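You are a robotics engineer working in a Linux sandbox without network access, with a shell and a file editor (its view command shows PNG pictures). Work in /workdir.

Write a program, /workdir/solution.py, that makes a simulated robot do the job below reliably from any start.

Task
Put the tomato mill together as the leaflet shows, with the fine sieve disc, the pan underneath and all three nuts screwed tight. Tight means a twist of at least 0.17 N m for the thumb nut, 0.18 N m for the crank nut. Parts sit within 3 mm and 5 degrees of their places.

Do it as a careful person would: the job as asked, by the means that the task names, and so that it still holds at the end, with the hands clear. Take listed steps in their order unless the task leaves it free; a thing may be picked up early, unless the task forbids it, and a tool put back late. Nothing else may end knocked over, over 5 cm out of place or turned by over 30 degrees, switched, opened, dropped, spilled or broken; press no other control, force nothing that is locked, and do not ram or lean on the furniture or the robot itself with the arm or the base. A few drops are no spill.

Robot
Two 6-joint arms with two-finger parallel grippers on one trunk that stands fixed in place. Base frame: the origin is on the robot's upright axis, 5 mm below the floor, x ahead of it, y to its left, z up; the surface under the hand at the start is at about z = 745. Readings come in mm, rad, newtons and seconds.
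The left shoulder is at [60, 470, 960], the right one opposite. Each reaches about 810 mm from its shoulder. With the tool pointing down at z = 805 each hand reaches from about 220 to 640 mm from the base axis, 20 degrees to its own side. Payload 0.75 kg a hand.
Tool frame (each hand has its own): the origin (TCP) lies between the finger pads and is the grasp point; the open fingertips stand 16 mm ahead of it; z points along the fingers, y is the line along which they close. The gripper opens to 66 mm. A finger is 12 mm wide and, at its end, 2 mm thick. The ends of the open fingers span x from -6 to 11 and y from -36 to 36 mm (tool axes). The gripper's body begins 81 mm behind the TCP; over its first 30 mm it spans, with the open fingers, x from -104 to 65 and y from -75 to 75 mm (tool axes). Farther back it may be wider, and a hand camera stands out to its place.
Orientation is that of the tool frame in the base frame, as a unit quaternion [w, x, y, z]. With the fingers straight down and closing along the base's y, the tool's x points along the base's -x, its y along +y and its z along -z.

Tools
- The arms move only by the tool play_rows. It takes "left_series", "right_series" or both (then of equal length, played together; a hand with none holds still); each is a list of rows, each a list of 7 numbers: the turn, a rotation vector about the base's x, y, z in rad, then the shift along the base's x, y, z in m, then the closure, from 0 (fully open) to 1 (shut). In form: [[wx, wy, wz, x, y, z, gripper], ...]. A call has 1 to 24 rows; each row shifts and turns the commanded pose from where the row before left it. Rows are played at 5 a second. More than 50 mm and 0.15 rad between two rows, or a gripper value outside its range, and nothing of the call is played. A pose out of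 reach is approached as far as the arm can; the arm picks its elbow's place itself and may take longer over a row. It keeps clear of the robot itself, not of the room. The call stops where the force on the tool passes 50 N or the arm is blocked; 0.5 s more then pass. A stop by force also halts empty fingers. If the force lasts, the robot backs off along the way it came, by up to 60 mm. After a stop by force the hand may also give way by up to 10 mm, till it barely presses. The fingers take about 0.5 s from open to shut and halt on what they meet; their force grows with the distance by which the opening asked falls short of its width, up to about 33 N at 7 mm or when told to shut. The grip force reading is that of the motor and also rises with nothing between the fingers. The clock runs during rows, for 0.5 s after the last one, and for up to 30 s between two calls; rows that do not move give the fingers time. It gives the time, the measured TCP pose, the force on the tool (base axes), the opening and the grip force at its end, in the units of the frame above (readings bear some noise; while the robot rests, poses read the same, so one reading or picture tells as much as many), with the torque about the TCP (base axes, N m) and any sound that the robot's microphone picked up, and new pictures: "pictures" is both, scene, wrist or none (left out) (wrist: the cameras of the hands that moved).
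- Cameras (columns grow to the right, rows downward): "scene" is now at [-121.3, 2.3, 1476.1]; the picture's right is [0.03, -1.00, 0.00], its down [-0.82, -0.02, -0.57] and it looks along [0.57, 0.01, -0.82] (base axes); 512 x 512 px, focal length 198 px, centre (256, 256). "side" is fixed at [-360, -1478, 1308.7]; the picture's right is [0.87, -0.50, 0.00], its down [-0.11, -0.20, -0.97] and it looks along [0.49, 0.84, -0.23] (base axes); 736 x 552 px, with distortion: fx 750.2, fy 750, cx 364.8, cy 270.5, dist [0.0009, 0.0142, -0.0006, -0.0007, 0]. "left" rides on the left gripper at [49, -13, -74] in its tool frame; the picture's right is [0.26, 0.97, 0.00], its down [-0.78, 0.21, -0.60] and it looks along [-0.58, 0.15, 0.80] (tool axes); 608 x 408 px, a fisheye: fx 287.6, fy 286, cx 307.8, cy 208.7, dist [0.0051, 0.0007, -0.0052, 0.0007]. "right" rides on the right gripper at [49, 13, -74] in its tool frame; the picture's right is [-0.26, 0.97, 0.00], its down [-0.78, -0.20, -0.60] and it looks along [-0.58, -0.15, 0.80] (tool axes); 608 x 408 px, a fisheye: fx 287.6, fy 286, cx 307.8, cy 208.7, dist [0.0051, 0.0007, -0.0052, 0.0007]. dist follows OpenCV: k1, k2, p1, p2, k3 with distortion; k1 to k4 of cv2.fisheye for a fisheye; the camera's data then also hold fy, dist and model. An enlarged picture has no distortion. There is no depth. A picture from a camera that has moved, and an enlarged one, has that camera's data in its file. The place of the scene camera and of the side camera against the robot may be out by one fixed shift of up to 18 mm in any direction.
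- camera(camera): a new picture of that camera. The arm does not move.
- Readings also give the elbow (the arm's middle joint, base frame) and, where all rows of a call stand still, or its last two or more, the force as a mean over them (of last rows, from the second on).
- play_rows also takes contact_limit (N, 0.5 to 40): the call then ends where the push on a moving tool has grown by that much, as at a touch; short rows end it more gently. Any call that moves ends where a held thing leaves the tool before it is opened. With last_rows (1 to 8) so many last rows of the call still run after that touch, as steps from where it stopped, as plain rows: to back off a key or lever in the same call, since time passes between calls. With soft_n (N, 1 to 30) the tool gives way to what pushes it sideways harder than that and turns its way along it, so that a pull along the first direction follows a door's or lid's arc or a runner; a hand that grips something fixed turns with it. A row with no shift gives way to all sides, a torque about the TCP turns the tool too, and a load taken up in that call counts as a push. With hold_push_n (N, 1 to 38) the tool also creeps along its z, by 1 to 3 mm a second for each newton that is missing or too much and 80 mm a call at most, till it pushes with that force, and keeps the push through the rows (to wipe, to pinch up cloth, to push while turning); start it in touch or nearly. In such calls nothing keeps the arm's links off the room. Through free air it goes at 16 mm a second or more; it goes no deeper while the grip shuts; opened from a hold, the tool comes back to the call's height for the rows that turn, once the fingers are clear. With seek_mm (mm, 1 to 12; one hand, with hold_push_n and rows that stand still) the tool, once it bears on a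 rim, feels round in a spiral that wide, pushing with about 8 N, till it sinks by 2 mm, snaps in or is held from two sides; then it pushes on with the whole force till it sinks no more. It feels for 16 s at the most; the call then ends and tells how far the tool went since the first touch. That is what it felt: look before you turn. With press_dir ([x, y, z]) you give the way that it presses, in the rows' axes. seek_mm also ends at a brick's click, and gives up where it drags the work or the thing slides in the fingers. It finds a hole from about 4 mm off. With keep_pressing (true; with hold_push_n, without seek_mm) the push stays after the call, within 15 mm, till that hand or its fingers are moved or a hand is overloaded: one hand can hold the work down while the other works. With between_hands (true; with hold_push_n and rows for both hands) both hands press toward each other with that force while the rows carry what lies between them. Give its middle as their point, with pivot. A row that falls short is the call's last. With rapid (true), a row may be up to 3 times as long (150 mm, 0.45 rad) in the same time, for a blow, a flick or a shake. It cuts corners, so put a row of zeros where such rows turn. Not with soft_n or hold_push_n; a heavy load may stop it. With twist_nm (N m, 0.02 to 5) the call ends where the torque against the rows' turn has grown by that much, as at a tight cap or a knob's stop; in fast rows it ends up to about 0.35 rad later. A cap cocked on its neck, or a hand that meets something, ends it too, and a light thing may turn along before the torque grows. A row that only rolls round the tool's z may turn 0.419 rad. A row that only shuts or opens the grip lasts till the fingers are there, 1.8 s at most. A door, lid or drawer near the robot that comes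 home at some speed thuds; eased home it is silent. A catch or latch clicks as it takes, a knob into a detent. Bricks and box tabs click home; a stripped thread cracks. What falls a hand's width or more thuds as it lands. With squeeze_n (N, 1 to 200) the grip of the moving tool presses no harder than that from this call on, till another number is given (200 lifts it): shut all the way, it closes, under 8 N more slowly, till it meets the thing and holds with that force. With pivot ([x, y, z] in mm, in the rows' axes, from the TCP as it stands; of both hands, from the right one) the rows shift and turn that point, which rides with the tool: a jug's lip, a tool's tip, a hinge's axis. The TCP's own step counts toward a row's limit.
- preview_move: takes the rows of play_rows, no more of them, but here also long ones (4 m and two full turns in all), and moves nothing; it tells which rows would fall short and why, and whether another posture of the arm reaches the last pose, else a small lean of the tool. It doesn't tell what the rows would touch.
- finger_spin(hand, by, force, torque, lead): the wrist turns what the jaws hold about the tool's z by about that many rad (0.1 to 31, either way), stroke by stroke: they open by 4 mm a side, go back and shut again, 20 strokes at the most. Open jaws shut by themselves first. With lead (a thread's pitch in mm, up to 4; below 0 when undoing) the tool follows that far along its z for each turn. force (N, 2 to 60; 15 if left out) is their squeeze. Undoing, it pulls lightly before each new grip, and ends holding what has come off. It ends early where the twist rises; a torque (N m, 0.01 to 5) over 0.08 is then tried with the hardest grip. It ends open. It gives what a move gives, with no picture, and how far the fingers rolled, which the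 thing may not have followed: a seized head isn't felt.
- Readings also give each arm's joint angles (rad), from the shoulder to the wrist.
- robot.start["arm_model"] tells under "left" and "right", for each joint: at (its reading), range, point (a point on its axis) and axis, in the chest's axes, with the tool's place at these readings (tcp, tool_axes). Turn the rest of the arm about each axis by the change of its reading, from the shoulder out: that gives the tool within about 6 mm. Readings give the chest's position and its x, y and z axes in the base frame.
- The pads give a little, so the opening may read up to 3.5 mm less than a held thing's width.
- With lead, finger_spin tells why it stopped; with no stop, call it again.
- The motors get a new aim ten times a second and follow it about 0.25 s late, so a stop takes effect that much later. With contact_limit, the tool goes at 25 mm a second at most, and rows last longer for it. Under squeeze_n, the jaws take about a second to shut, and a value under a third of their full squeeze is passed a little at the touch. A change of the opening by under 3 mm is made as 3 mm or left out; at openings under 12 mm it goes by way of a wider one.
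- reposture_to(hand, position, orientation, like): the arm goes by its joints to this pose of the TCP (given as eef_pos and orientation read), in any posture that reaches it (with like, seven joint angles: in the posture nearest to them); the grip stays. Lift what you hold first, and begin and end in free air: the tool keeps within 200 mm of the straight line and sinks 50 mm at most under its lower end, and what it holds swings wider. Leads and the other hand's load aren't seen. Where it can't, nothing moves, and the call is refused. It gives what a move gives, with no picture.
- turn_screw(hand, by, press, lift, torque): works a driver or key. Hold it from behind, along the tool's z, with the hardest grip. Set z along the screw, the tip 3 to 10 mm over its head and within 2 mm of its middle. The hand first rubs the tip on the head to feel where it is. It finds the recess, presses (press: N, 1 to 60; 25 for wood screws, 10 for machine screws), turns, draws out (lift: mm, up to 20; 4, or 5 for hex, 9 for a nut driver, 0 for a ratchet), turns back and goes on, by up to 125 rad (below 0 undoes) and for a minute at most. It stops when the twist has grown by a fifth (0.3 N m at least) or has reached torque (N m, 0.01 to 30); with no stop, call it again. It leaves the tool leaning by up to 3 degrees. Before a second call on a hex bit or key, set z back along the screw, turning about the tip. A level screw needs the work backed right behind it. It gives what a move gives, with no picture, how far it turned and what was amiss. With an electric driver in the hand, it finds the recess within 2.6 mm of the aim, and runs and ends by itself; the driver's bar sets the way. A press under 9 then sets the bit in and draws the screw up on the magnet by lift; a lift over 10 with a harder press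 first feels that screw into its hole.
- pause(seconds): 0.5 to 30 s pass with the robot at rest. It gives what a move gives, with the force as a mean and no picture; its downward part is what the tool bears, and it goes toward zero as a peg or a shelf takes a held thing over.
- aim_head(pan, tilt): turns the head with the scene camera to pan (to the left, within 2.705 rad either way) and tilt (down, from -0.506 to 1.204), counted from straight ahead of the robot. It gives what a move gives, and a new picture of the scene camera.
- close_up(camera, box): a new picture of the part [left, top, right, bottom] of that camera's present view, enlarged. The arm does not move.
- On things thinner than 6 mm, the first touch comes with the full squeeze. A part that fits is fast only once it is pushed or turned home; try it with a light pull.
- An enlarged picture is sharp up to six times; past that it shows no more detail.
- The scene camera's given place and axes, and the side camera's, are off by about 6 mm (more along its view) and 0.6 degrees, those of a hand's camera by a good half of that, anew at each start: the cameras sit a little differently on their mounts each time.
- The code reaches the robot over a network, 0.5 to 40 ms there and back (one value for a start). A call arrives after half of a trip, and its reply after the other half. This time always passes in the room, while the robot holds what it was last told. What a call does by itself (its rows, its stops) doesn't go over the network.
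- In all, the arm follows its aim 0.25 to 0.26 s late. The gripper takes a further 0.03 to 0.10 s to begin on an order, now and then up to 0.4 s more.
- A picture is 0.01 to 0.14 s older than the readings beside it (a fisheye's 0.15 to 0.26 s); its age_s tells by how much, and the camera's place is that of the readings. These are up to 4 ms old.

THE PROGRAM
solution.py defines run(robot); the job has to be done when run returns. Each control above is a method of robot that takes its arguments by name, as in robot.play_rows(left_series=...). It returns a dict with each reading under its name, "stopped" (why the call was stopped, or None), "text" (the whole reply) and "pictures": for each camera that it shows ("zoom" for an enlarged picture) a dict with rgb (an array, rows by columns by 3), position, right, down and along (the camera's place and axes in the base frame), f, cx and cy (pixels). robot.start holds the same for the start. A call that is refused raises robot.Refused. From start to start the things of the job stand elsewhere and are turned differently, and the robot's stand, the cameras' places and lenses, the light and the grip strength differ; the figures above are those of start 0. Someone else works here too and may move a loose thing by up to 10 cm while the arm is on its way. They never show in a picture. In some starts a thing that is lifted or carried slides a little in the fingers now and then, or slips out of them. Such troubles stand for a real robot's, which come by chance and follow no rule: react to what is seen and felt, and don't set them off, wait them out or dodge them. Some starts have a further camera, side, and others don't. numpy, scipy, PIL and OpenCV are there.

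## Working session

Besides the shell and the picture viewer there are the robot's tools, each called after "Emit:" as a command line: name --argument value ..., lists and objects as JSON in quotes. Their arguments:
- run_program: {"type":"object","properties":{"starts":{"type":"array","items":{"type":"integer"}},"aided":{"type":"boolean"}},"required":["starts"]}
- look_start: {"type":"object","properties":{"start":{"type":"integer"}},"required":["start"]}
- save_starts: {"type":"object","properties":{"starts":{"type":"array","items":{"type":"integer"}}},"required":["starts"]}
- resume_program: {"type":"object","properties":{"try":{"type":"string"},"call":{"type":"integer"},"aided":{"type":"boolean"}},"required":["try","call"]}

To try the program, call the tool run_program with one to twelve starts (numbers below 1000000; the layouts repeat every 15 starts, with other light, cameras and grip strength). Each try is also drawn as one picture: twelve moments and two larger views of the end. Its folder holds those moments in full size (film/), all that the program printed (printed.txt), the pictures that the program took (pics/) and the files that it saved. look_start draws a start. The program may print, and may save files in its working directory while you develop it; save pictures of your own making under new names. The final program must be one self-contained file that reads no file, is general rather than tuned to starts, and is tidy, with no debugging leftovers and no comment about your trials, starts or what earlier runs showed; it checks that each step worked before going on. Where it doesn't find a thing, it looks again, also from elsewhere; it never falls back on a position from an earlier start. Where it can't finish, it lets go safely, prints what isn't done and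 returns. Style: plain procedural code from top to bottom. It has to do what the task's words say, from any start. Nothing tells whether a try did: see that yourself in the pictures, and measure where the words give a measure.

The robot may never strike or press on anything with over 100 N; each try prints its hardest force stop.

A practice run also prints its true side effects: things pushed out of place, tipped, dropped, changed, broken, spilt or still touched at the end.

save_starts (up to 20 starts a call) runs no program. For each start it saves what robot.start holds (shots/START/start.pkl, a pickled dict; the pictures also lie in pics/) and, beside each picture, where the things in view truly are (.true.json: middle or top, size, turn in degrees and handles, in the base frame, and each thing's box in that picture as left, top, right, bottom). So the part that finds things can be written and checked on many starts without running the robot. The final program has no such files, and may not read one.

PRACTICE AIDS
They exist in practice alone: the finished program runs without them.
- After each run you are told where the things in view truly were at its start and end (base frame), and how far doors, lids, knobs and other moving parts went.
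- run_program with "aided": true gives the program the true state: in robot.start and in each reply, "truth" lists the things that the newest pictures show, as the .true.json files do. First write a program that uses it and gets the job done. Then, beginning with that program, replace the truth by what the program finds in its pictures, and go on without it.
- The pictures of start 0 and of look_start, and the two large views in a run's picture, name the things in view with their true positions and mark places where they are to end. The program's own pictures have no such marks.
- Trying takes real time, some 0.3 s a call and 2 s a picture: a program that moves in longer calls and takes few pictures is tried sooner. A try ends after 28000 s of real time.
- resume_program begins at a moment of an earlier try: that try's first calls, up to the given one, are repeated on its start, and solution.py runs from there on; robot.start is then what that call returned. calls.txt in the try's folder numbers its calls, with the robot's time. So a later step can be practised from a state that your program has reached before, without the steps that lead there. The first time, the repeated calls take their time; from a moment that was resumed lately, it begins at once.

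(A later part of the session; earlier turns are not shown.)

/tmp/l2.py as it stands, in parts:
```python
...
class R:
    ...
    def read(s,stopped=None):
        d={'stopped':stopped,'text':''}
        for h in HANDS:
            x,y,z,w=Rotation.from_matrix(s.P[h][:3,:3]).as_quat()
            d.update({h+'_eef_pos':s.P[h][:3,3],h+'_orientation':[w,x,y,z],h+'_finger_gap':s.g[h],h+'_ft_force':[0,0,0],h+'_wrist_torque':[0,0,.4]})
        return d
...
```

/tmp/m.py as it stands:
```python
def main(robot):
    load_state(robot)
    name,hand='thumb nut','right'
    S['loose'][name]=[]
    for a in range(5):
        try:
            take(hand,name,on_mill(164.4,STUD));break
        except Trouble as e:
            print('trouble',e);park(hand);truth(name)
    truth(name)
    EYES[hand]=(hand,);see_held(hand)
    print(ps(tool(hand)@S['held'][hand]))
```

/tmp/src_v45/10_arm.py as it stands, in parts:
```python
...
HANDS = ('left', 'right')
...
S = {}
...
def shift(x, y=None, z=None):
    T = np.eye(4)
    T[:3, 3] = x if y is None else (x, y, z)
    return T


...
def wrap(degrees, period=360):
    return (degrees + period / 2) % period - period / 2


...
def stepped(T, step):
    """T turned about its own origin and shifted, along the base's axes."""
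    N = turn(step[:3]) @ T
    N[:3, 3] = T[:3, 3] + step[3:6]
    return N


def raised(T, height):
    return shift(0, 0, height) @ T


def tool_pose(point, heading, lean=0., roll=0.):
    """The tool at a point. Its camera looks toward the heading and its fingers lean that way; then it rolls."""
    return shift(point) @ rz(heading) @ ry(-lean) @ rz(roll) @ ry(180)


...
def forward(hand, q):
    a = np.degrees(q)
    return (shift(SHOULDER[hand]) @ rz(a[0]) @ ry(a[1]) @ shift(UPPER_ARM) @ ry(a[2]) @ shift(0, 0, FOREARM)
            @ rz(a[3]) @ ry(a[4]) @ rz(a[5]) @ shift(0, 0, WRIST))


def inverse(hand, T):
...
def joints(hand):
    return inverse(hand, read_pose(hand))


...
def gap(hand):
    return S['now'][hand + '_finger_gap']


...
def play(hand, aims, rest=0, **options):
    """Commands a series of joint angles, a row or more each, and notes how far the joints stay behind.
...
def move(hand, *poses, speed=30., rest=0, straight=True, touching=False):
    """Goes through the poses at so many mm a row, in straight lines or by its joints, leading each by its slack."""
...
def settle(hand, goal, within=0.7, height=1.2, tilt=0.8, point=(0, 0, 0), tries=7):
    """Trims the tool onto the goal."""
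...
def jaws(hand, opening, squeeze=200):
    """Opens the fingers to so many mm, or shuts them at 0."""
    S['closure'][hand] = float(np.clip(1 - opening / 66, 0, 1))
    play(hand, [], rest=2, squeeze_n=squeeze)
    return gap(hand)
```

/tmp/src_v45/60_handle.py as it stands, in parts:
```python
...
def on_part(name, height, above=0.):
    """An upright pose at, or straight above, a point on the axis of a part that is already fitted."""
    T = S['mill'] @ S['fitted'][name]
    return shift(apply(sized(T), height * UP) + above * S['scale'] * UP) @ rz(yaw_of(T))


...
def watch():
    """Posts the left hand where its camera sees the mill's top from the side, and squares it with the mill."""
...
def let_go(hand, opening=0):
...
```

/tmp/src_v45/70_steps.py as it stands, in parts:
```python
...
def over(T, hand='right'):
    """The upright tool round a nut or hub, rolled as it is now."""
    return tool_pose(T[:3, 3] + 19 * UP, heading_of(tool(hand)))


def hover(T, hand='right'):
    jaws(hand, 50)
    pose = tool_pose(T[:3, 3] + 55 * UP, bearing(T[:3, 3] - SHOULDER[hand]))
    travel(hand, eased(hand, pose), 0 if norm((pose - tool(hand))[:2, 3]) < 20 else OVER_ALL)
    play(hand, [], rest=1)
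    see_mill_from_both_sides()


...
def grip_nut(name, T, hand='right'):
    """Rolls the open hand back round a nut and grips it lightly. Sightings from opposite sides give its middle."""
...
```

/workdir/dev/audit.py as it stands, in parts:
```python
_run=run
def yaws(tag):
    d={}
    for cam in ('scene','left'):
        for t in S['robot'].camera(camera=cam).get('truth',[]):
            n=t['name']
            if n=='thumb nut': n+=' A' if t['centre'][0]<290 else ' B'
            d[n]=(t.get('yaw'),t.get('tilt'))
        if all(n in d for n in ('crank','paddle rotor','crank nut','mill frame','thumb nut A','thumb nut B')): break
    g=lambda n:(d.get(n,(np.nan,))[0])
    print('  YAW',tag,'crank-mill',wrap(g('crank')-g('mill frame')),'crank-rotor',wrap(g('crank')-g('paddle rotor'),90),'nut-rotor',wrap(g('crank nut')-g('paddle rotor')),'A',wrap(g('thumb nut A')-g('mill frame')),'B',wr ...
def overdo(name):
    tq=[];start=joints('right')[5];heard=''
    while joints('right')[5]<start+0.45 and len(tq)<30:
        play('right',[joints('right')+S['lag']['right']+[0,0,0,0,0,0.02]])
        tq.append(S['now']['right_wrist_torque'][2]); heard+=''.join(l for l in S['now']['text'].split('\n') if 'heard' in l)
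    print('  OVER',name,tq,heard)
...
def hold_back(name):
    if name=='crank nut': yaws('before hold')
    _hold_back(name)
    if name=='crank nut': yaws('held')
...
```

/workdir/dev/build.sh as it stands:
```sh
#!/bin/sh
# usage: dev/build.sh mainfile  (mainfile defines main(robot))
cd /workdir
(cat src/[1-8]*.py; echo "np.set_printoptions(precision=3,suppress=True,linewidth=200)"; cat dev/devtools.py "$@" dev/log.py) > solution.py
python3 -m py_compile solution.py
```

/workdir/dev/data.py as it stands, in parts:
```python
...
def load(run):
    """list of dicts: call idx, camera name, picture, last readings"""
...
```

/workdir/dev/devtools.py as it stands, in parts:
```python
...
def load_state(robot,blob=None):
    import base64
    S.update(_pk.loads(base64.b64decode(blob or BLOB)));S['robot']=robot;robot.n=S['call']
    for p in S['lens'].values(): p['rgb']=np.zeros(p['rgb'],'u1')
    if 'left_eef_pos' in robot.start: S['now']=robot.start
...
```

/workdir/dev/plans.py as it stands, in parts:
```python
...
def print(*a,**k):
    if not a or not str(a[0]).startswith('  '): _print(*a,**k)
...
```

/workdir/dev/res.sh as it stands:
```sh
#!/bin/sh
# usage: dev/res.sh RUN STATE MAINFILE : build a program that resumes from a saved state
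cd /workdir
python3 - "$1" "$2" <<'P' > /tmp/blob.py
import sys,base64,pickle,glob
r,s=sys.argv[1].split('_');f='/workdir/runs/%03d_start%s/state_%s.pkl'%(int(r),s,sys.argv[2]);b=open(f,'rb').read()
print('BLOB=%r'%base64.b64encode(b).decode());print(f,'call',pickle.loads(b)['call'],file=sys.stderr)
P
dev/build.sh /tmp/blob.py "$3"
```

```bash
cd /workdir && cp /tmp/final_v42.py solution.py; for s in 33 46 47 49 55 57 62; do echo == $s; grep -h "YAW\|UNDO\|OVER" runs/045_start$s/out.txt | grep -v "undone" | sed 's/, 0\./ /g; s/ tilts.*//; s/\.0 / /g' | cut -c1-170; done
```

```text
== 33
1040   YAW before hold crank-mill -10 crank-rotor 0 nut-rotor 133 A -159 B -171 tq 0.01
1045   YAW held crank-mill 0 crank-rotor 0 nut-rotor 134 A -159 B -171 tq -0.03
1270   YAW end crank-mill -4 crank-rotor 2 nut-rotor -134 A -158 B -170 tq 0.01
1323   UNDO thumb nut [0.06 04 15 23 26 3 3 28 28 25 3 27 28 29 24 26 22 22 24]
1350   OVER thumb nut [-0.09 06 24 24 19 16 19 15 07 17 1 16 2 21 29 3 33 35 36 41 37 33 33 34 33 31] 
1351   YAW overdone thumb nut crank-mill -3 crank-rotor 3 nut-rotor -134 A -159 B -170 tq 0.31
1403   UNDO crank nut [-0.04 09 1 09 06 03 04 05 07 04 1 03 06 07 05 1 08]
1429   OVER crank nut [0.08 1 08 1 09 13 09 08 15 15 22 24 25 22 26 3 27 26 27 33 29 32 31 32 36] 
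1430   YAW overdone crank nut crank-mill -1 crank-rotor 8 nut-rotor -137 A -159 B -170 tq 0.36
== 46
1017   YAW before hold crank-mill -13 crank-rotor 0 nut-rotor -123 A -9 B -11 tq 0.0
1022   YAW held crank-mill -2 crank-rotor 0 nut-rotor -124 A -9 B -11 tq -0.03
1223   YAW end crank-mill -1 crank-rotor 4 nut-rotor 115 A -8 B -10 tq 0.02
1276   UNDO thumb nut [0.02 05 19 22 21 26 24 23 18 23 22 21 21 21 22 18 18 18 16]
1305   OVER thumb nut [-0.08 09 22 21 22 25 22 3 29 33 37 35 41 39 37 44 46 47 52 56 55 6 59 6 71 6 66 75] 
1306   YAW overdone thumb nut crank-mill -1 crank-rotor 4 nut-rotor 116 A -26 B -10 tq 0.75
1360   UNDO crank nut [0.09 04 07 08 1 06 03 08 05 09 07 05 1 04, -0 13 1]
1389   OVER crank nut [-0.01 07 27 28 3 29 31 35 32 35 34 38 39 42 46 5 52 61 65 66 67 63 66 68 57 61 66 65] 
1390   YAW overdone crank nut crank-mill -6 crank-rotor 4 nut-rotor 110 A -26 B -10 tq 0.65
== 47
1145   YAW before hold crank-mill -16 crank-rotor 0 nut-rotor 161 A 61 B 51 tq -0.02
1150   YAW held crank-mill 1 crank-rotor 0 nut-rotor 161 A 61 B 51 tq -0.01
1333   YAW end crank-mill -1 crank-rotor 3 nut-rotor 101 A 61 B 51 tq 0.07
1389   UNDO thumb nut [0.06 1 16 19 21 27 25 18 16 2 18 17 2 19 14 15 19 13]
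1415   OVER thumb nut [-0.02 17 13 14 18 21 25 21 19 31 29 27 29 31 28 32 34 4 39 37 35 33 35 24 31] 
1416   YAW overdone thumb nut crank-mill -2 crank-rotor 3 nut-rotor 102 A 53 B 50 tq 0.31
1474   UNDO crank nut [-0.01 05 09 11 07 1 13 08 1 09 1 16 19 16 21 22 24 22 2]
1501   OVER crank nut [-0.04 14 17 26 23 28 29 3 3 29 3 28 27 32 34 34 35 34 35 32 38 4 37 39 43 36] 
1502   YAW overdone crank nut crank-mill -3 crank-rotor 3 nut-rotor 94 A 53 B 50 tq 0.36
== 49
1203   YAW before hold crank-mill -8 crank-rotor 0 nut-rotor 141 A -3 B 27 tq -0.04
1208   YAW held crank-mill 2 crank-rotor 0 nut-rotor 140 A -3 B 27 tq -0.02
1392   YAW end crank-mill 1 crank-rotor 3 nut-rotor -42 A -3 B 27 tq -0.01
1445   UNDO thumb nut [0.09 19 23 24 17 19 23 14 23 22 15 2 16 15 16 16 15]
1471   OVER thumb nut [-0.02 09 21 1 15 16 09 14 05 01 1 03 08 09 13 12 23 2 29 28 26 34 28 29 3] 
1472   YAW overdone thumb nut crank-mill 1 crank-rotor 3 nut-rotor -42 A -3 B 27 tq 0.3
1529   UNDO crank nut [0.06 05 04 05 07 11 04 07 07 02 04 03 03 05 05 06]
1555   OVER crank nut [0.13 13 08 06 08 08 13 06 11 09 09 09 1 06 12 14 11 1 1 12 12 13 14 11 13] 
1556   YAW overdone crank nut crank-mill 3 crank-rotor 3 nut-rotor -62 A -3 B 27 tq 0.13
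== 55
993   YAW before hold crank-mill -13 crank-rotor 0 nut-rotor 159 A 11 B -14 tq -0.02
998   YAW held crank-mill 2 crank-rotor 0 nut-rotor 159 A 11 B -14 tq -0.01
1197   YAW end crank-mill 2 crank-rotor 5 nut-rotor 42 A 11 B -14 tq 0.01
1251   UNDO thumb nut [0.12 19 12 19 12 02 06 12 14 17 19 16 17 22 15 21 2 2]
1277   OVER thumb nut [-0.01 09 23 27 33 33 32 35 38 38 37 4 43 44 38 39 33 43 32 34 23 12 23 23 22] 
1278   YAW overdone thumb nut crank-mill 2 crank-rotor 5 nut-rotor 42 A 5 B -14 tq 0.22
1337   UNDO crank nut [0.04 12 1 1 12 08 12 12 08 1 07 07 1 1 08 14 14 25]
1363   OVER crank nut [-0.01 09 13 18 26 29 3 25 32 3 29 3 31 24 28 24 12 13 21 21 21 21 22 23 26] 
1364   YAW overdone crank nut crank-mill -2 crank-rotor 5 nut-rotor 41 A 5 B -14 tq 0.26
== 57
1066   YAW before hold crank-mill -15 crank-rotor 0 nut-rotor 137 A 150 B 116 tq 0.07
1072   YAW held crank-mill 0 crank-rotor 0 nut-rotor 137 A 150 B 116 tq 0.07
1219   YAW end crank-mill -1 crank-rotor 2 nut-rotor 163 A 150 B 116 tq 0.0
1273   UNDO thumb nut [0.04 16 23 29 24 27 26 23 24 19 24 25 23 22 16 18 24]
1298   OVER thumb nut [0.09 18 12 15 18 16 23 25 27 29 28 32 32 31 35 4 1 12 19 23 11 07 13 21] 
1299   YAW overdone thumb nut crank-mill -1 crank-rotor 2 nut-rotor 163 A 146 B 117 tq 0.21
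1356   UNDO crank nut [0.06 07, -0 05 09 02 03 06 04 07 07 02 07 13 18 18 15 17]
1384   OVER crank nut [0.06 04 2 2 32 26 28 27 28 38 32 27 33 36 39 33 32 39 39 33 45 43 43 5 41 48 43] 
1385   YAW overdone crank nut crank-mill -2 crank-rotor 2 nut-rotor 152 A 146 B 117 tq 0.43
== 62
1041   YAW before hold crank-mill -17 crank-rotor 0 nut-rotor 162 A 57 B 53 tq -0.04
1049   YAW held crank-mill 0 crank-rotor 0 nut-rotor 161 A 57 B 53 tq -0.04
1228   YAW end crank-mill 0 crank-rotor 5 nut-rotor 100 A 57 B 53 tq -0.01
1283   UNDO thumb nut [0.07 14 2 19 26 25 28 25 26 27 28 25 23 23 22 2 23 17 19]
1310   OVER thumb nut [-0.01 06 09 11 12 19 16 24 19 23 21 22 21 26 26 33 31 31 26 33 27 36 21 33 3 19] 
1311   YAW overdone thumb nut crank-mill 1 crank-rotor 6 nut-rotor 100 A 56 B 53 tq 0.19
1367   UNDO crank nut [0.07 11 08 11 07 06 08 03 09 1 08 07 12 05 1 13 08]
1393   OVER crank nut [0.07 18 23 26 2 27 24 29 25 28 28 27 21 24 22 28 28 28 29 31 28 32 26 31 28] 
1394   YAW overdone crank nut crank-mill 0 crank-rotor 5 nut-rotor 101 A 56 B 53 tq 0.28
```

```bash
cd /workdir; for s in 33 46 47 49 55 57 62; do echo == $s; grep -h "YAW end\|YAW undone" runs/045_start$s/out.txt | sed 's/, 0\./ /g; s/ tilts.*//; s/\.0 / /g' | cut -c1-120; done; awk '$1>=1200' runs/045_start49/out.txt | sed 's/, 0\./ /g' | cut -c1-200 | grep -v "see frame"
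```

```text
== 33
1270   YAW end crank-mill -4 crank-rotor 2 nut-rotor -134 A -158 B -170 tq 0.01
1324   YAW undone thumb nut crank-mill -4 crank-rotor 2 nut-rotor -134 A -155 B -170 tq -0.24
1404   YAW undone crank nut crank-mill 1 crank-rotor 2 nut-rotor -127 A -159 B -170 tq -0.08
== 46
1223   YAW end crank-mill -1 crank-rotor 4 nut-rotor 115 A -8 B -10 tq 0.02
1277   YAW undone thumb nut crank-mill -1 crank-rotor 4 nut-rotor 115 A -2 B -11 tq -0.16
1361   YAW undone crank nut crank-mill 1 crank-rotor 4 nut-rotor 122 A -26 B -10 tq -0.1
== 47
1333   YAW end crank-mill -1 crank-rotor 3 nut-rotor 101 A 61 B 51 tq 0.07
1390   YAW undone thumb nut crank-mill -2 crank-rotor 2 nut-rotor 101 A 67 B 50 tq -0.13
1475   YAW undone crank nut crank-mill 2 crank-rotor 2 nut-rotor 107 A 53 B 50 tq -0.2
== 49
1392   YAW end crank-mill 1 crank-rotor 3 nut-rotor -42 A -3 B 27 tq -0.01
1446   YAW undone thumb nut crank-mill 1 crank-rotor 3 nut-rotor -42 A -1 B 27 tq -0.15
1530   YAW undone crank nut crank-mill 3 crank-rotor 3 nut-rotor -35 A -3 B 27 tq -0.06
== 55
1197   YAW end crank-mill 2 crank-rotor 5 nut-rotor 42 A 11 B -14 tq 0.01
1252   YAW undone thumb nut crank-mill 2 crank-rotor 5 nut-rotor 42 A 12 B -14 tq -0.2
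1338   YAW undone crank nut crank-mill 2 crank-rotor 5 nut-rotor 48 A 5 B -14 tq -0.25
== 57
1219   YAW end crank-mill -1 crank-rotor 2 nut-rotor 163 A 150 B 116 tq 0.0
1274   YAW undone thumb nut crank-mill 0 crank-rotor 3 nut-rotor 164 A 157 B 117 tq -0.24
1357   YAW undone crank nut crank-mill 2 crank-rotor 2 nut-rotor 169 A 146 B 117 tq -0.17
== 62
1228   YAW end crank-mill 0 crank-rotor 5 nut-rotor 100 A 57 B 53 tq -0.01
1284   YAW undone thumb nut crank-mill 0 crank-rotor 5 nut-rotor 100 A 64 B 53 tq -0.19
1368   YAW undone crank nut crank-mill 3 crank-rotor 5 nut-rotor 106 A 56 B 53 tq -0.08
1203   YAW before hold crank-mill -8.0 crank-rotor 0.0 nut-rotor 141.0 A -3.0 B 27.0 tq -0.04 tilts {'paddle rotor': 2, 'coil spring': 2, 'crank': 6, 'crank nut': 2}
1208   YAW held crank-mill 2.0 crank-rotor 0.0 nut-rotor 140.0 A -3.0 B 27.0 tq -0.02 tilts {'paddle rotor': 1, 'coil spring': 1, 'crank': 5, 'crank nut': 1}
1214   see crank nut [263, 264] 0.69 0.62 [0.3 -0.1 174.6 yaw 101.6 tilt 0.1 0.0]
1217   see crank nut [265, 266] 0.90 0.90 [-0.8 0.8 175.4 yaw 101.6 tilt 0.0 0.0]
1222   left 5.3 23.9 19.0
1230   see crank nut [267, 268] 0.68 0.66 [0.6 -0.1 173.9 yaw 101.6 tilt 0.1 0.0]
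1233   see crank nut [269, 270] 0.77 0.78 [-0.6 0.8 174.9 yaw 101.6 tilt 0.0 0.0]
1239   left 4.7 23.7 19.0
1247   see crank nut [271, 272] 0.77 0.77 [0.6 0.3 173.2 yaw 101.6 tilt 0.1 0.0]
1250   see crank nut [273, 274] 0.82 0.82 [-0.3 0.9 173.7 yaw 101.6 tilt 0.1 0.0]
1256   left 3.8 24.2 19.0
1264   see crank nut [275, 276] 0.68 0.67 [0.2 0.3 172.5 yaw 101.6 tilt 0.1 0.0]
1267   see crank nut [277, 278] 0.70 0.72 [-0.8 0.8 173.3 yaw 101.6 tilt 0.1 0.0]
1270   left 3.2 23.7 19.0
1278   see crank nut [279, 280] 0.74 0.73 [0.3 0.4 171.4 yaw 101.6 tilt 0.1 0.0]
1281   see crank nut [281, 282] 0.83 0.82 [-1.7 0.9 172.5 yaw 101.6 tilt 0.1 0.0]
1285   left 2.2 23.9 18.5
1293   see crank nut [283, 284] 0.72 0.68 [0.0 0.4 170.8 yaw 101.6 tilt 0.1 0.0]
1296   see crank nut [285, 286] 0.85 0.85 [-0.5 1.0 171.3 yaw 101.6 tilt 0.0 0.0]
1300   left 1.4 23.7 17.9
1309   see crank nut [287, 288] 0.80 0.80 [-1.0 0.8 170.0 yaw 101.6 tilt 0.0 0.0]
1312   see crank nut [289, 290] 0.76 0.76 [-1.7 0.9 170.6 yaw 101.6 tilt 0.0 0.0]
1315   left 0.6 23.9 17.7
1323   see crank nut [291, 292] 0.76 0.75 [-1.1 1.1 169.5 yaw 101.6 tilt 0.0 0.0]
1326   see crank nut [293, 294] 0.80 0.79 [-2.8 1.5 170.7 yaw 101.6 tilt 0.0 0.0]
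1327   left 0.4 23.7 17.7
1369   TIGHTEN [0.16 14 11 16 11 1 21 16 23 19 2 22 19 22 21 2 19 22 23 2 23 22 29 24 28 24 27 28 26 28 32 3 28 25 27 34 27 3 29 26 3] 0.502 23.4
1369 The crank nut is tight: the wrist reads 0.30 N m.
1381   see crank nut [297, 298] 0.84 0.84 [-1.3 1.1 170.0 yaw -9.0 tilt -2.1 0.5]
1381   FITTED crank nut [-1.3 1.1 170.0 yaw -9.0 tilt -2.1 0.5] [-0.3 -0.9 -0.3]
1392   YAW end crank-mill 1.0 crank-rotor 3.0 nut-rotor -42.0 A -3.0 B 27.0 tq -0.01 tilts {'paddle rotor': 2, 'coil spring': 2, 'crank': 2, 'crank nut': 2}
1410   see thumb nut [302, 303] 0.88 0.88 [0.7 -87.4 153.5 yaw -0.0 tilt -0.0 0.0]
1413   see thumb nut [304, 305] 0.90 0.89 [-0.9 -87.1 153.8 yaw -0.0 tilt -0.0 0.0]
1445   UNDO thumb nut [0.09 19 23 24 17 19 23 14 23 22 15 2 16 15 16 16 15]
1446   YAW undone thumb nut crank-mill 1.0 crank-rotor 3.0 nut-rotor -42.0 A -1.0 B 27.0 tq -0.15 tilts {'paddle rotor': 2, 'coil spring': 2, 'crank': 2, 'crank nut': 2}
1471   OVER thumb nut [-0.02 09 21 1 15 16 09 14 05 01 1 03 08 09 13 12 23 2 29 28 26 34 28 29 3] 
1472   YAW overdone thumb nut crank-mill 1.0 crank-rotor 3.0 nut-rotor -42.0 A -3.0 B 27.0 tq 0.3 tilts {'paddle rotor': 2, 'coil spring': 2, 'crank': 2, 'crank nut': 2}
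1494   see crank nut [308, 309] 0.77 0.77 [-1.3 1.0 169.9 yaw -8.6 tilt 0.0 0.0]
1497   see crank nut [310, 311] 0.72 0.72 [-2.0 1.0 170.6 yaw -8.6 tilt 0.0 0.0]
1529   UNDO crank nut [0.06 05 04 05 07 11 04 07 07 02 04 03 03 05 05 06]
1530   YAW undone crank nut crank-mill 3.0 crank-rotor 3.0 nut-rotor -35.0 A -3.0 B 27.0 tq -0.06 tilts {'paddle rotor': 2, 'coil spring': 2, 'crank': 2, 'crank nut': 2}
1555   OVER crank nut [0.13 13 08 06 08 08 13 06 11 09 09 09 1 06 12 14 11 1 1 12 12 13 14 11 13] 
1556   YAW overdone crank nut crank-mill 3.0 crank-rotor 3.0 nut-rotor -62.0 A -3.0 B 27.0 tq 0.13 tilts {'paddle rotor': 2, 'coil spring': 2, 'crank': 2, 'crank nut': 2}
1560 real 2941 cpu 139
```

```bash
cd /workdir && cat > dev/stateat.py <<'E'
# usage: stateat.py RUN_DIR LATER_STATE CALL -> RUN_DIR/state_atCALL.pkl (commanded pose integrated backward)
import sys,pickle
exec(open('src/10_arm.py').read())
run,name,call=sys.argv[1],sys.argv[2],int(sys.argv[3])
L=pickle.load(open(run+'/log.pkl','rb')); st=pickle.load(open(run+'/state_%s.pkl'%name,'rb')); S.update(st)
C={h:forward(h,joints(h)+S['lag'][h]) for h in HANDS}
for n,kw,r in L[st['call']:call:-1]:
    assert not r.get('stopped'),r['stopped']
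    for h in HANDS:
        for row in kw.get(h+'_series',[])[::-1]: C[h]=stepped(C[h],-np.array(row[:6])*[1,1,1,1000,1000,1000])
S['now']=next(r for n,kw,r in L[call::-1] if 'left_eef_pos' in r)
for h in HANDS:
    S['lag'][h]=inverse(h,C[h])-joints(h)
    S['closure'][h]=next(kw[h+'_series'][-1][6] for n,kw,r in L[call::-1] if h+'_series' in kw)
S['call']=call; print(S['lag'],S['closure'])
pickle.dump(dict(S),open(run+'/state_at%d.pkl'%call,'wb'))
E
python3 dev/stateat.py runs/045_start49 end 1392
python3 - <<'E'
s=open('/workdir/dev/audit.py').read()
y=s[s.index('def yaws'):s.index('def overdo')]
open('/workdir/dev/yaws.py','w').write('''def yaws(tag):
    d={t['name']:t for t in S['robot'].camera(camera='scene').get('truth',[])}
    if not all(n in d for n in ('crank','paddle rotor','crank nut','mill frame')): d.update({t['name']:t for t in S['robot'].camera(camera='left').get('truth',[])})
    g=lambda n:d.get(n,{}).get('yaw',np.nan)
    N=S['now']
    print('  YAW',tag,'c-m %.0f c-r %.0f n-r %.0f'%(wrap(g('crank')-g('mill frame')),wrap(g('crank')-g('paddle rotor'),90),wrap(g('crank nut')-g('paddle rotor'))),'roll %.1f'%np.degrees(joints('right')[5]),'tq',N['right_wrist_torque'][2],'tilt',[d.get(n,{}).get('tilt') for n in ('paddle rotor','crank')],'FL',N['left_ft_force'],'FR',N['right_ft_force'],gap('left'),gap('right'),''.join(l for l in N['text'].split('\\n') if 'heard' in l))
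def step(a,rest=0):
    play('right',[joints('right')+S['lag']['right']+[0,0,0,0,0,a]],rest)
    return S['now']['right_wrist_torque'][2]
''')
E
cat > dev/creep.py <<'E'
def main(robot):
    load_state(robot)
    name,seat='crank nut',lambda:on_part('crank',6,5.5)
    yaws('start')
    watch(); hover(raised(seat(),11))
    move('right',over(seat()),speed=8)
    hold_back(name)
    yaws('held')
    T=grip_nut(name,seat()); jaws('right',0)
    yaws('gripped')
    for k in range(14):
        step(0.06); yaws('step %d'%k)
        play('right',[],rest=8); print('    after rest',S['now']['right_wrist_torque'][2],round(np.degrees(joints('right')[5]),1))
E
cat dev/yaws.py dev/creep.py > /tmp/m.py; sh dev/res.sh 45_49 at1392 /tmp/m.py
```

```text
{'left': array([-0.00341798, -0.01468076, -0.01324039,  0.00803638,  0.00217594,
        0.00144661]), 'right': array([-0.00179481, -0.01815433,  0.00368178, -0.00069318, -0.00062389,
        0.00285775])} {'left': 0.0, 'right': 0.054545454545454564}/workdir/runs/045_start49/state_at1392.pkl call 1392
```

Emit:
resume_program --try "045_start49" --call 1392 --aided true

```text
start 49: the program ran to its end; ended at 1765 s after 77 calls; force stops 0; side effects: mill crank is still touched; mill knob is still touched; picture: runs/046_start49/film.png
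truly, at the start (base frame, mm): mill frame middle [618.0, 81.0, 823.0], turned -104.0 degrees; catch pan middle [629.0, 422.0, 772.0], turned -96.0 degrees; fine sieve disc middle [538.0, 290.0, 759.0], turned -96.0 degrees; paddle rotor middle [613.0, -138.0, 804.0], turned -91.0 degrees; coil spring middle [634.0, -271.0, 766.0], turned -91.0 degrees; cross bar middle [512.0, -189.0, 763.0], turned -91.0 degrees; crank middle [587.0, -233.0, 769.0], turned -91.0 degrees; thumb nut middle [452.0, -117.0, 756.0], turned -91.0 degrees; thumb nut middle [451.0, -183.0, 756.0], turned -91.0 degrees; crank nut middle [449.0, -254.0, 758.0], turned -91.0 degrees; crank board middle [545.0, -189.0, 753.0], turned -91.0 degrees
truly, at the end (base frame, mm): mill frame middle [283.0, -63.0, 823.0], turned 168.0 degrees; catch pan middle [290.0, -28.0, 771.0], turned 169.0 degrees; fine sieve disc middle [282.0, -63.0, 824.0], turned -137.0 degrees; paddle rotor middle [283.0, -62.0, 870.0], turned 168.0 degrees; coil spring middle [283.0, -62.0, 869.0], turned -165.0 degrees; cross bar middle [283.0, -63.0, 890.0], turned 168.0 degrees; crank middle [287.0, -33.0, 917.0], turned 172.0 degrees; thumb nut middle [368.0, -80.0, 900.0], turned -165.0 degrees; thumb nut middle [197.0, -45.0, 900.0], turned 165.0 degrees; crank nut middle [283.0, -62.0, 918.0], turned 81.0 degrees; crank board middle [545.0, -189.0, 753.0], turned -91.0 degrees
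real 137 cpu 3
```

```bash
cd /workdir && grep -v "see " runs/046_start49/out.txt | cut -c1-170; python3 - <<'E'
import pickle,numpy as np
L=pickle.load(open('/workdir/runs/045_start49/log.pkl','rb'))
for i in list(range(1326,1376,2)):
    r=L[i][2]
    if 'left_eef_pos' in r: print(i,r['right_joint angles'][6],r['right_wrist_torque'],r['right_ft_force'],r['right_eef_pos'],r['right_finger_gap'],'| L',r['left_eef_pos'],r['left_ft_force'],r['left_finger_gap'])
E
```

```text
1393   YAW start c-m 1 c-r 3 n-r -42 roll -4.0 tq 0.05 tilt [2, 2] FL [0.5, 0.1, -5.5] FR [8.6, -0.6, 3.8] 66.0 62.4 
1410   YAW held c-m 4 c-r 3 n-r -42 roll -0.9 tq -0.01 tilt [1, 1] FL [-6.9, 2.8, 3.7] FR [1.4, 1.6, 3.9] 17.7 50.4 
1427   YAW gripped c-m 4 c-r 2 n-r -43 roll -157.5 tq 0.0 tilt [1, 1] FL [-6.2, 4.1, 3.0] FR [1.7, 4.8, 1.9] 17.7 23.7 
1429   YAW step 0 c-m 4 c-r 2 n-r -45 roll -154.7 tq 0.12 tilt [1, 1] FL [-6.2, 4.3, 2.8] FR [0.6, 1.8, 1.1] 17.7 23.7 
1430     after rest 0.11 -154.6
1432   YAW step 1 c-m 4 c-r 3 n-r -48 roll -151.4 tq 0.13 tilt [1, 1] FL [-6.7, 4.4, 2.1] FR [1.4, 1.5, -0.1] 17.7 23.7 
1433     after rest 0.1 -151.2
1435   YAW step 2 c-m 4 c-r 3 n-r -51 roll -147.9 tq 0.09 tilt [1, 1] FL [-6.1, 2.5, 3.3] FR [1.9, 1.6, 0.1] 17.7 23.7 
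1436     after rest 0.11 -147.6
1438   YAW step 3 c-m 4 c-r 3 n-r -54 roll -144.6 tq 0.13 tilt [1, 1] FL [-6.0, 3.9, 2.4] FR [0.3, 2.4, -1.0] 17.7 23.7 
1439     after rest 0.18 -144.5
1441   YAW step 4 c-m 4 c-r 3 n-r -58 roll -141.2 tq 0.12 tilt [1, 1] FL [-5.5, 3.5, 2.6] FR [-1.4, -3.6, 0.4] 17.7 23.7 
1442     after rest 0.09 -141.1
1444   YAW step 5 c-m 4 c-r 3 n-r -61 roll -137.8 tq 0.11 tilt [1, 1] FL [-5.6, 3.8, 3.6] FR [-0.9, -1.8, -0.3] 17.7 23.7 
1445     after rest 0.11 -137.7
1447   YAW step 6 c-m 4 c-r 3 n-r -65 roll -134.2 tq 0.13 tilt [1, 1] FL [-5.5, 3.1, 2.8] FR [-0.5, -2.5, 0.0] 17.7 23.7 
1448     after rest 0.13 -134.0
1450   YAW step 7 c-m 4 c-r 3 n-r -68 roll -130.9 tq 0.17 tilt [1, 1] FL [-5.5, 2.6, 3.1] FR [-1.1, -3.5, 0.7] 17.7 23.7 
1451     after rest 0.14 -130.6
1453   YAW step 8 c-m 4 c-r 3 n-r -71 roll -127.7 tq 0.16 tilt [1, 1] FL [-5.1, 3.2, 3.5] FR [-2.5, -2.4, 0.2] 17.7 23.7 
1454     after rest 0.13 -127.5
1456   YAW step 9 c-m 4 c-r 3 n-r -75 roll -124.3 tq 0.13 tilt [1, 1] FL [-4.7, 2.6, 2.6] FR [0.1, -0.3, 0.2] 17.7 23.7 
1457     after rest 0.17 -124.0
1459   YAW step 10 c-m 4 c-r 3 n-r -78 roll -120.7 tq 0.17 tilt [1, 1] FL [-5.1, 2.6, 2.7] FR [-1.4, -1.7, 0.2] 17.7 23.7 
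1460     after rest 0.13 -120.6
1462   YAW step 11 c-m 4 c-r 3 n-r -82 roll -117.4 tq 0.19 tilt [1, 1] FL [-4.5, 2.2, 3.0] FR [-0.3, -1.7, 0.1] 17.7 23.7 
1463     after rest 0.19 -117.2
1465   YAW step 12 c-m 4 c-r 4 n-r -84 roll -113.8 tq 0.18 tilt [1, 1] FL [-5.3, 1.9, 2.8] FR [-1.2, -2.8, 0.4] 17.7 23.7 
1466     after rest 0.15 -113.6
1468   YAW step 13 c-m 4 c-r 4 n-r -87 roll -110.5 tq 0.22 tilt [1, 1] FL [-4.5, 3.4, 3.4] FR [-0.4, -1.9, 0.6] 17.7 23.7 
1469     after rest 0.18 -110.3
1469 real 137 cpu 3
1328 -2.758 [0.06, -0.03, 0.0] [0.8, 1.3, 0.0] [284.3, -59.3, 929.9] 23.4 | L [289.0, -5.4, 921.0] [-1.0, 1.1, 1.3] 17.7
1330 -2.738 [0.22, -0.1, 0.14] [1.8, 1.1, 0.2] [284.2, -59.3, 929.9] 23.4 | L [289.0, -5.3, 921.0] [0.7, -0.8, 0.8] 17.7
1332 -2.704 [-0.34, 0.06, 0.16] [5.2, 9.6, 6.2] [284.2, -59.2, 929.8] 23.4 | L [289.1, -5.3, 921.0] [0.6, -1.1, -0.9] 17.7
1334 -2.674 [0.22, -0.09, 0.1] [0.4, 0.4, 1.7] [284.0, -59.2, 929.9] 23.4 | L [289.0, -5.3, 921.0] [1.3, -0.7, -0.7] 17.7
1336 -2.635 [0.17, -0.07, 0.16] [0.7, 0.7, 1.9] [284.0, -59.2, 929.8] 23.4 | L [289.0, -5.3, 921.0] [-0.4, -1.2, 0.2] 17.7
1338 -2.625 [0.09, -0.2, 0.19] [2.0, 3.9, 4.0] [283.9, -59.2, 929.8] 23.4 | L [289.1, -5.3, 921.0] [1.2, -1.8, 0.0] 17.7
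1340 -2.597 [0.2, -0.11, 0.22] [-0.4, -2.0, -0.5] [283.9, -59.2, 929.8] 23.4 | L [289.1, -5.4, 921.0] [0.1, -0.2, -0.7] 17.7
1342 -2.573 [0.21, -0.08, 0.22] [0.2, -1.8, 0.3] [283.8, -59.3, 929.8] 23.4 | L [289.1, -5.4, 921.0] [-0.7, -1.3, 1.0] 17.7
1344 -2.553 [-0.32, 0.07, 0.2] [4.6, 7.9, 4.5] [283.8, -59.2, 929.8] 23.4 | L [289.1, -5.4, 921.1] [1.6, -1.0, -0.2] 17.7
1346 -2.527 [0.26, -0.09, 0.22] [0.0, -1.1, 0.4] [283.9, -59.2, 929.8] 23.4 | L [289.1, -5.4, 921.1] [0.6, -2.1, -1.2] 17.7
1348 -2.508 [0.22, -0.05, 0.2] [-1.1, -1.1, 0.2] [283.9, -59.2, 929.8] 23.4 | L [289.1, -5.4, 921.1] [-0.2, -0.4, -0.8] 17.7
1350 -2.484 [-0.29, 0.07, 0.22] [4.3, 7.5, 4.4] [283.9, -59.2, 929.8] 23.4 | L [289.2, -5.4, 921.1] [1.0, -1.1, -0.9] 17.7
1352 -2.457 [0.14, -0.26, 0.24] [-2.6, -5.8, -0.4] [283.8, -59.4, 929.9] 23.4 | L [289.1, -5.5, 921.2] [-0.2, -1.3, -1.4] 17.7
1354 -2.433 [-0.25, 0.09, 0.24] [4.1, 7.4, 4.5] [284.0, -59.2, 929.8] 23.4 | L [289.3, -5.5, 921.2] [-0.8, -0.5, -0.2] 17.7
1356 -2.416 [-0.25, -0.11, 0.28] [3.6, 5.9, 1.4] [284.0, -59.3, 929.8] 23.4 | L [289.3, -5.5, 921.2] [-0.1, -1.2, 0.4] 17.4
1358 -2.388 [0.25, -0.09, 0.28] [0.2, -1.4, -0.6] [284.0, -59.3, 929.8] 23.4 | L [289.3, -5.5, 921.2] [-0.7, -2.5, 0.9] 17.4
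1360 -2.368 [0.03, -0.05, 0.3] [1.3, 1.8, -0.3] [283.9, -59.3, 929.8] 23.4 | L [289.3, -5.5, 921.2] [-0.8, -2.5, 0.5] 17.4
1362 -2.342 [0.23, -0.05, 0.25] [-0.9, -0.5, -0.3] [283.9, -59.3, 929.8] 23.4 | L [289.3, -5.5, 921.2] [-1.0, -2.0, 0.1] 17.4
1364 -2.321 [0.17, -0.24, 0.34] [-2.8, -4.8, 0.0] [283.8, -59.4, 929.8] 23.4 | L [289.0, -5.5, 921.4] [-0.9, -2.7, 1.1] 17.4
1366 -2.295 [0.19, -0.06, 0.3] [0.9, -1.0, -0.7] [284.0, -59.3, 929.8] 23.4 | L [289.1, -5.5, 921.4] [-1.0, -1.9, 0.6] 17.7
1368 -2.269 [0.09, 0.0, 0.26] [1.0, -0.7, 0.5] [284.1, -59.3, 929.8] 23.4 | L [289.1, -5.5, 921.4] [0.4, -1.8, 0.2] 17.7
1370 -2.26 [-0.28, 0.25, -0.03] [3.0, 4.8, 4.7] [284.4, -59.2, 929.8] 23.4 | L [289.1, -5.5, 921.3] [-0.7, 0.1, 0.4] 17.4
1372 -2.262 [0.2, -0.11, 0.02] [-0.5, 0.9, -0.9] [284.4, -58.2, 929.8] 50.4 | L [288.8, -5.5, 921.3] [-2.4, 0.1, 0.8] 17.4
1374 -2.262 [0.2, -0.05, 0.0] [1.1, 0.1, -6.3] [284.4, -58.6, 967.6] 50.4 | L [288.9, -5.9, 921.2] [1.9, -3.3, -3.7] 17.4
```

```bash
cd /workdir; cat > dev/creep.py <<'E'
def main(robot):
    load_state(robot)
    name,seat='crank nut',lambda:on_part('crank',6,5.5)
    watch(); hover(raised(seat(),11))
    move('right',over(seat()),speed=8)
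    hold_back(name)
    let_go('left')
    T=grip_nut(name,seat()); jaws('right',0)
    yaws('gripped')
    for k in range(12):
        print('  ',[step(0.04) for _ in range(4)]); yaws('on %d'%k)
    for k in range(10):
        print('  ',[step(-0.04) for _ in range(4)]); yaws('back %d'%k)
E
cat dev/yaws.py dev/creep.py > /tmp/m.py; sh dev/res.sh 45_49 at1392 /tmp/m.py
```

```text
/workdir/runs/045_start49/state_at1392.pkl call 1392
```

Emit:
resume_program --try "045_start49" --call 1392 --aided true

```text
start 49: the program ran to its end; ended at 1792 s after 145 calls; force stops 0; side effects: mill crank is still touched; mill knob is still touched; picture: runs/047_start49/film.png
truly, at the start (base frame, mm): mill frame middle [618.0, 81.0, 823.0], turned -104.0 degrees; catch pan middle [629.0, 422.0, 772.0], turned -96.0 degrees; fine sieve disc middle [538.0, 290.0, 759.0], turned -96.0 degrees; paddle rotor middle [613.0, -138.0, 804.0], turned -91.0 degrees; coil spring middle [634.0, -271.0, 766.0], turned -91.0 degrees; cross bar middle [512.0, -189.0, 763.0], turned -91.0 degrees; crank middle [587.0, -233.0, 769.0], turned -91.0 degrees; thumb nut middle [452.0, -117.0, 756.0], turned -91.0 degrees; thumb nut middle [451.0, -183.0, 756.0], turned -91.0 degrees; crank nut middle [449.0, -254.0, 758.0], turned -91.0 degrees; crank board middle [545.0, -189.0, 753.0], turned -91.0 degrees
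truly, at the end (base frame, mm): mill frame middle [283.0, -62.0, 823.0], turned 168.0 degrees; catch pan middle [290.0, -27.0, 771.0], turned 169.0 degrees; fine sieve disc middle [283.0, -63.0, 824.0], turned -138.0 degrees; paddle rotor middle [284.0, -63.0, 870.0], turned -178.0 degrees; cross bar middle [283.0, -62.0, 890.0], turned 168.0 degrees; crank middle [281.0, -34.0, 917.0], turned -175.0 degrees; thumb nut middle [368.0, -80.0, 900.0], turned -165.0 degrees; thumb nut middle [197.0, -45.0, 900.0], turned 165.0 degrees; crank nut middle [284.0, -62.0, 918.0], turned 121.0 degrees; crank board middle [545.0, -189.0, 753.0], turned -91.0 degrees
real 203 cpu 3
```

```bash
cd /workdir && grep -v "see " runs/047_start49/out.txt | cut -c6-150
```

```text
  YAW gripped c-m 3 c-r 3 n-r -42 roll -157.3 tq 0.02 tilt [2, 2] FL [-3.6, 3.8, 0.2] FR [-1.7, -3.7, 0.1] 30.9 23.7 
   [0.0, 0.04, 0.09, 0.12]
  YAW on 0 c-m -2 c-r 3 n-r -45 roll -149.1 tq 0.12 tilt [2, 2] FL [-2.8, 3.4, -1.1] FR [-2.7, -4.3, -0.1] 31.2 23.7 
   [0.1, 0.08, 0.16, 0.1]
  YAW on 1 c-m -3 c-r 3 n-r -53 roll -139.8 tq 0.1 tilt [2, 2] FL [-2.7, 3.8, 0.1] FR [-5.2, -7.5, -0.9] 31.2 23.7 
   [0.12, 0.19, 0.08, 0.15]
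  YAW on 2 c-m -3 c-r 3 n-r -62 roll -131.0 tq 0.15 tilt [2, 2] FL [-2.0, 3.4, -0.2] FR [-2.3, -2.2, 0.5] 31.2 23.7 
   [0.08, 0.1, 0.17, 0.13]
  YAW on 3 c-m -3 c-r 4 n-r -70 roll -121.6 tq 0.13 tilt [2, 2] FL [-1.1, 2.1, -0.1] FR [3.0, 4.5, 0.5] 31.2 23.7 
   [0.13, 0.17, 0.2, 0.14]
  YAW on 4 c-m -4 c-r 3 n-r -79 roll -112.5 tq 0.14 tilt [2, 2] FL [-1.1, 1.3, -1.6] FR [-3.1, -6.6, 0.4] 31.5 23.9 
   [0.18, 0.17, 0.14, 0.19]
  YAW on 5 c-m -4 c-r 4 n-r -86 roll -103.7 tq 0.19 tilt [2, 2] FL [-1.2, 2.2, -0.6] FR [-1.7, -3.8, 0.6] 31.5 23.9 
   [0.15, 0.23, 0.21, 0.22]
  YAW on 6 c-m -6 c-r 4 n-r -92 roll -94.6 tq 0.22 tilt [1, 1] FL [-0.7, 2.9, -1.4] FR [-2.0, -3.1, -0.7] 31.5 23.9 
   [0.18, 0.17, 0.05, 0.15]
  YAW on 7 c-m -7 c-r 3 n-r -96 roll -85.3 tq 0.15 tilt [2, 2] FL [-1.5, 3.1, -0.5] FR [-4.6, -8.9, 0.4] 31.2 23.4 
   [0.17, 0.17, 0.17, 0.24]
  YAW on 8 c-m -7 c-r 3 n-r -97 roll -76.0 tq 0.24 tilt [2, 2] FL [-0.6, 2.3, -0.7] FR [-1.0, -1.4, -0.2] 31.5 23.4 
   [0.23, 0.17, 0.21, 0.2]
  YAW on 9 c-m -7 c-r 4 n-r -104 roll -67.0 tq 0.2 tilt [2, 2] FL [0.2, 2.2, -0.8] FR [-2.6, -4.2, -0.8] 31.5 23.4 
   [0.21, 0.26, 0.21, 0.23]
  YAW on 10 c-m -8 c-r 3 n-r -112 roll -57.8 tq 0.23 tilt [2, 2] FL [-0.2, 2.4, -1.5] FR [0.5, 0.1, 1.1] 31.7 23.4 
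   [0.25, 0.23, 0.25, 0.28]
  YAW on 11 c-m -8 c-r 4 n-r -119 roll -49.0 tq 0.28 tilt [2, 2] FL [-0.5, 1.9, -0.7] FR [-0.1, -2.0, -0.1] 31.7 23.4 
   [0.06, -0.01, -0.05, 0.01]
  YAW back 0 c-m -1 c-r 4 n-r -119 roll -56.2 tq 0.01 tilt [2, 2] FL [-1.6, 2.0, -0.5] FR [-1.4, -2.4, -0.6] 30.9 23.4 
   [0.0, -0.01, -0.02, -0.06]
  YAW back 1 c-m 8 c-r 4 n-r -119 roll -65.2 tq -0.06 tilt [2, 2] FL [-2.1, 3.2, -1.9] FR [-0.4, -0.5, -0.1] 30.9 23.4 
   [-0.08, -0.08, -0.16, -0.14]
  YAW back 2 c-m 15 c-r 3 n-r -120 roll -73.8 tq -0.14 tilt [1, 1] FL [-3.4, 1.7, -0.3] FR [-0.9, -4.0, 0.4] 31.2 23.4 
   [-0.18, -0.17, -0.23, -0.22]
  YAW back 3 c-m 18 c-r 4 n-r -116 roll -82.6 tq -0.22 tilt [1, 1] FL [-5.5, 0.7, 0.2] FR [-2.4, -5.7, -0.1] 31.5 23.4 
   [-0.24, -0.2, -0.23, -0.17]
  YAW back 4 c-m 18 c-r 4 n-r -107 roll -91.6 tq -0.17 tilt [1, 1] FL [-3.9, 1.1, 0.3] FR [-2.4, -4.2, -0.3] 31.5 23.4 
   [-0.19, -0.21, -0.19, -0.16]
  YAW back 5 c-m 18 c-r 4 n-r -98 roll -101.1 tq -0.16 tilt [1, 1] FL [-4.6, 1.5, 1.0] FR [-1.2, -3.6, -0.6] 31.5 23.4 
   [-0.2, -0.18, -0.18, -0.16]
  YAW back 6 c-m 18 c-r 3 n-r -90 roll -110.5 tq -0.16 tilt [1, 1] FL [-3.8, 0.9, 0.9] FR [0.9, 1.6, 0.2] 31.5 23.4 
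   [-0.15, -0.1, -0.16, -0.16]
  YAW back 7 c-m 18 c-r 4 n-r -79 roll -119.8 tq -0.16 tilt [1, 1] FL [-3.5, 0.4, -0.2] FR [0.2, 1.4, 0.2] 31.2 23.4 
   [-0.11, -0.16, -0.14, -0.14]
  YAW back 8 c-m 18 c-r 4 n-r -70 roll -128.8 tq -0.14 tilt [1, 1] FL [-3.8, 0.9, -0.8] FR [0.5, 0.3, -0.5] 31.2 23.4 
   [-0.13, -0.14, -0.13, -0.08]
  YAW back 9 c-m 17 c-r 3 n-r -61 roll -138.0 tq -0.08 tilt [1, 1] FL [-3.1, 1.1, 0.6] FR [0.9, 2.0, 0.2] 31.2 23.4 
real 203 cpu 3
```

```bash
cd /workdir; python3 dev/stateat.py runs/045_start46 end 1223; cat > dev/creep.py <<'E'
def cage():
    grip = S['mill'] @ tool_pose(np.array([-63, 0, 177]) * S['scale'], 0, 78, 180)
    move('left', raised(grip @ shift(0, 0, -120), 35), straight=False)
    move('left', grip @ shift(0, 0, -50), grip, speed=12)
    settle('left', grip, 1.5, 2, 2)
    jaws('left',27)
def main(robot):
    load_state(robot)
    name,seat='crank nut',lambda:on_part('crank',6,5.5)
    watch(); hover(raised(seat(),11))
    move('right',over(seat()),speed=8)
    cage()
    T=grip_nut(name,seat()); jaws('right',0)
    yaws('gripped')
    for k in range(5):
        print('  ',[step(0.025) for _ in range(4)]); yaws('on %d'%k)
    for k in range(9):
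        print('  ',[step(-0.035) for _ in range(4)]); yaws('back %d'%k)
    for k in range(9):
        print('  ',[step(0.035) for _ in range(4)]); yaws('on %d'%k)
E
cat dev/yaws.py dev/creep.py > /tmp/m.py; sh dev/res.sh 45_46 at1223 /tmp/m.py
```

```text
{'left': array([ 0.00721279,  0.00027292, -0.01918399, -0.00268376, -0.00816718,
        0.01372586]), 'right': array([-0.00076591, -0.01251217,  0.00575672, -0.00410957, -0.00369406,
        0.00555103])} {'left': 0.0, 'right': 0.06666666666666665}/workdir/runs/045_start46/state_at1223.pkl call 1223
```

Emit:
resume_program --try "045_start46" --call 1223 --aided true

```text
start 46: the simulator could not run this start; take another
```

```bash
cd /workdir; grep -v "see " runs/048_start46/out.txt | cut -c6-150 | sed 's/ FR .*//' | paste -sd' ' | sed 's/    \[/\n[/g'
```

```text
grep: runs/048_start46/out.txt: No such file or directory
```

```bash
cd /workdir && ls runs | tail -4; ls runs/048* 2>/dev/null | head; python3 dev/stateat.py runs/045_start57 end 1219 && sh dev/res.sh 45_57 at1219 /tmp/m.py
```

```text
045_start57
045_start62
046_start49
047_start49
{'left': array([ 0.00826807, -0.00732095, -0.02186798,  0.00087898,  0.00548227,
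        0.01954876]), 'right': array([-0.00777712, -0.00901411, -0.00338942, -0.00046761, -0.00337898,
       -0.00078832])} {'left': 0.0, 'right': 0.054545454545454564}/workdir/runs/045_start57/state_at1219.pkl call 1219
```

Emit:
resume_program --try "045_start57" --call 1219 --aided true

```text
start 57: the program ran to its end; ended at 1721 s after 148 calls; force stops 0; side effects: mill crank is still touched; mill knob is still touched; picture: runs/049_start57/film.png
truly, at the start (base frame, mm): mill frame middle [637.0, 63.0, 833.0], turned -92.0 degrees; catch pan middle [625.0, 417.0, 780.0], turned -94.0 degrees; fine sieve disc middle [526.0, 277.0, 767.0], turned -94.0 degrees; paddle rotor middle [614.0, -142.0, 814.0], turned -92.0 degrees; coil spring middle [634.0, -280.0, 775.0], turned -92.0 degrees; cross bar middle [509.0, -192.0, 771.0], turned -92.0 degrees; crank middle [586.0, -239.0, 777.0], turned -92.0 degrees; thumb nut middle [448.0, -116.0, 764.0], turned -92.0 degrees; thumb nut middle [446.0, -185.0, 764.0], turned -92.0 degrees; crank nut middle [443.0, -258.0, 766.0], turned -92.0 degrees; crank board middle [544.0, -193.0, 762.0], turned -92.0 degrees; pan board middle [604.0, 345.0, 753.0], turned -94.0 degrees
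truly, at the end (base frame, mm): mill frame middle [266.0, -51.0, 833.0], turned 175.0 degrees; catch pan middle [270.0, -13.0, 779.0], turned 175.0 degrees; fine sieve disc middle [266.0, -52.0, 835.0], turned -142.0 degrees; paddle rotor middle [266.0, -51.0, 883.0], turned 148.0 degrees; coil spring middle [267.0, -52.0, 881.0], turned 170.0 degrees; cross bar middle [266.0, -51.0, 903.0], turned 175.0 degrees; crank middle [280.0, -24.0, 931.0], turned 150.0 degrees; thumb nut middle [355.0, -60.0, 914.0], turned -69.0 degrees; thumb nut middle [176.0, -43.0, 914.0], turned -35.0 degrees; crank nut middle [265.0, -50.0, 932.0], turned -55.0 degrees; crank board middle [543.0, -193.0, 762.0], turned -92.0 degrees
real 312 cpu 4
```

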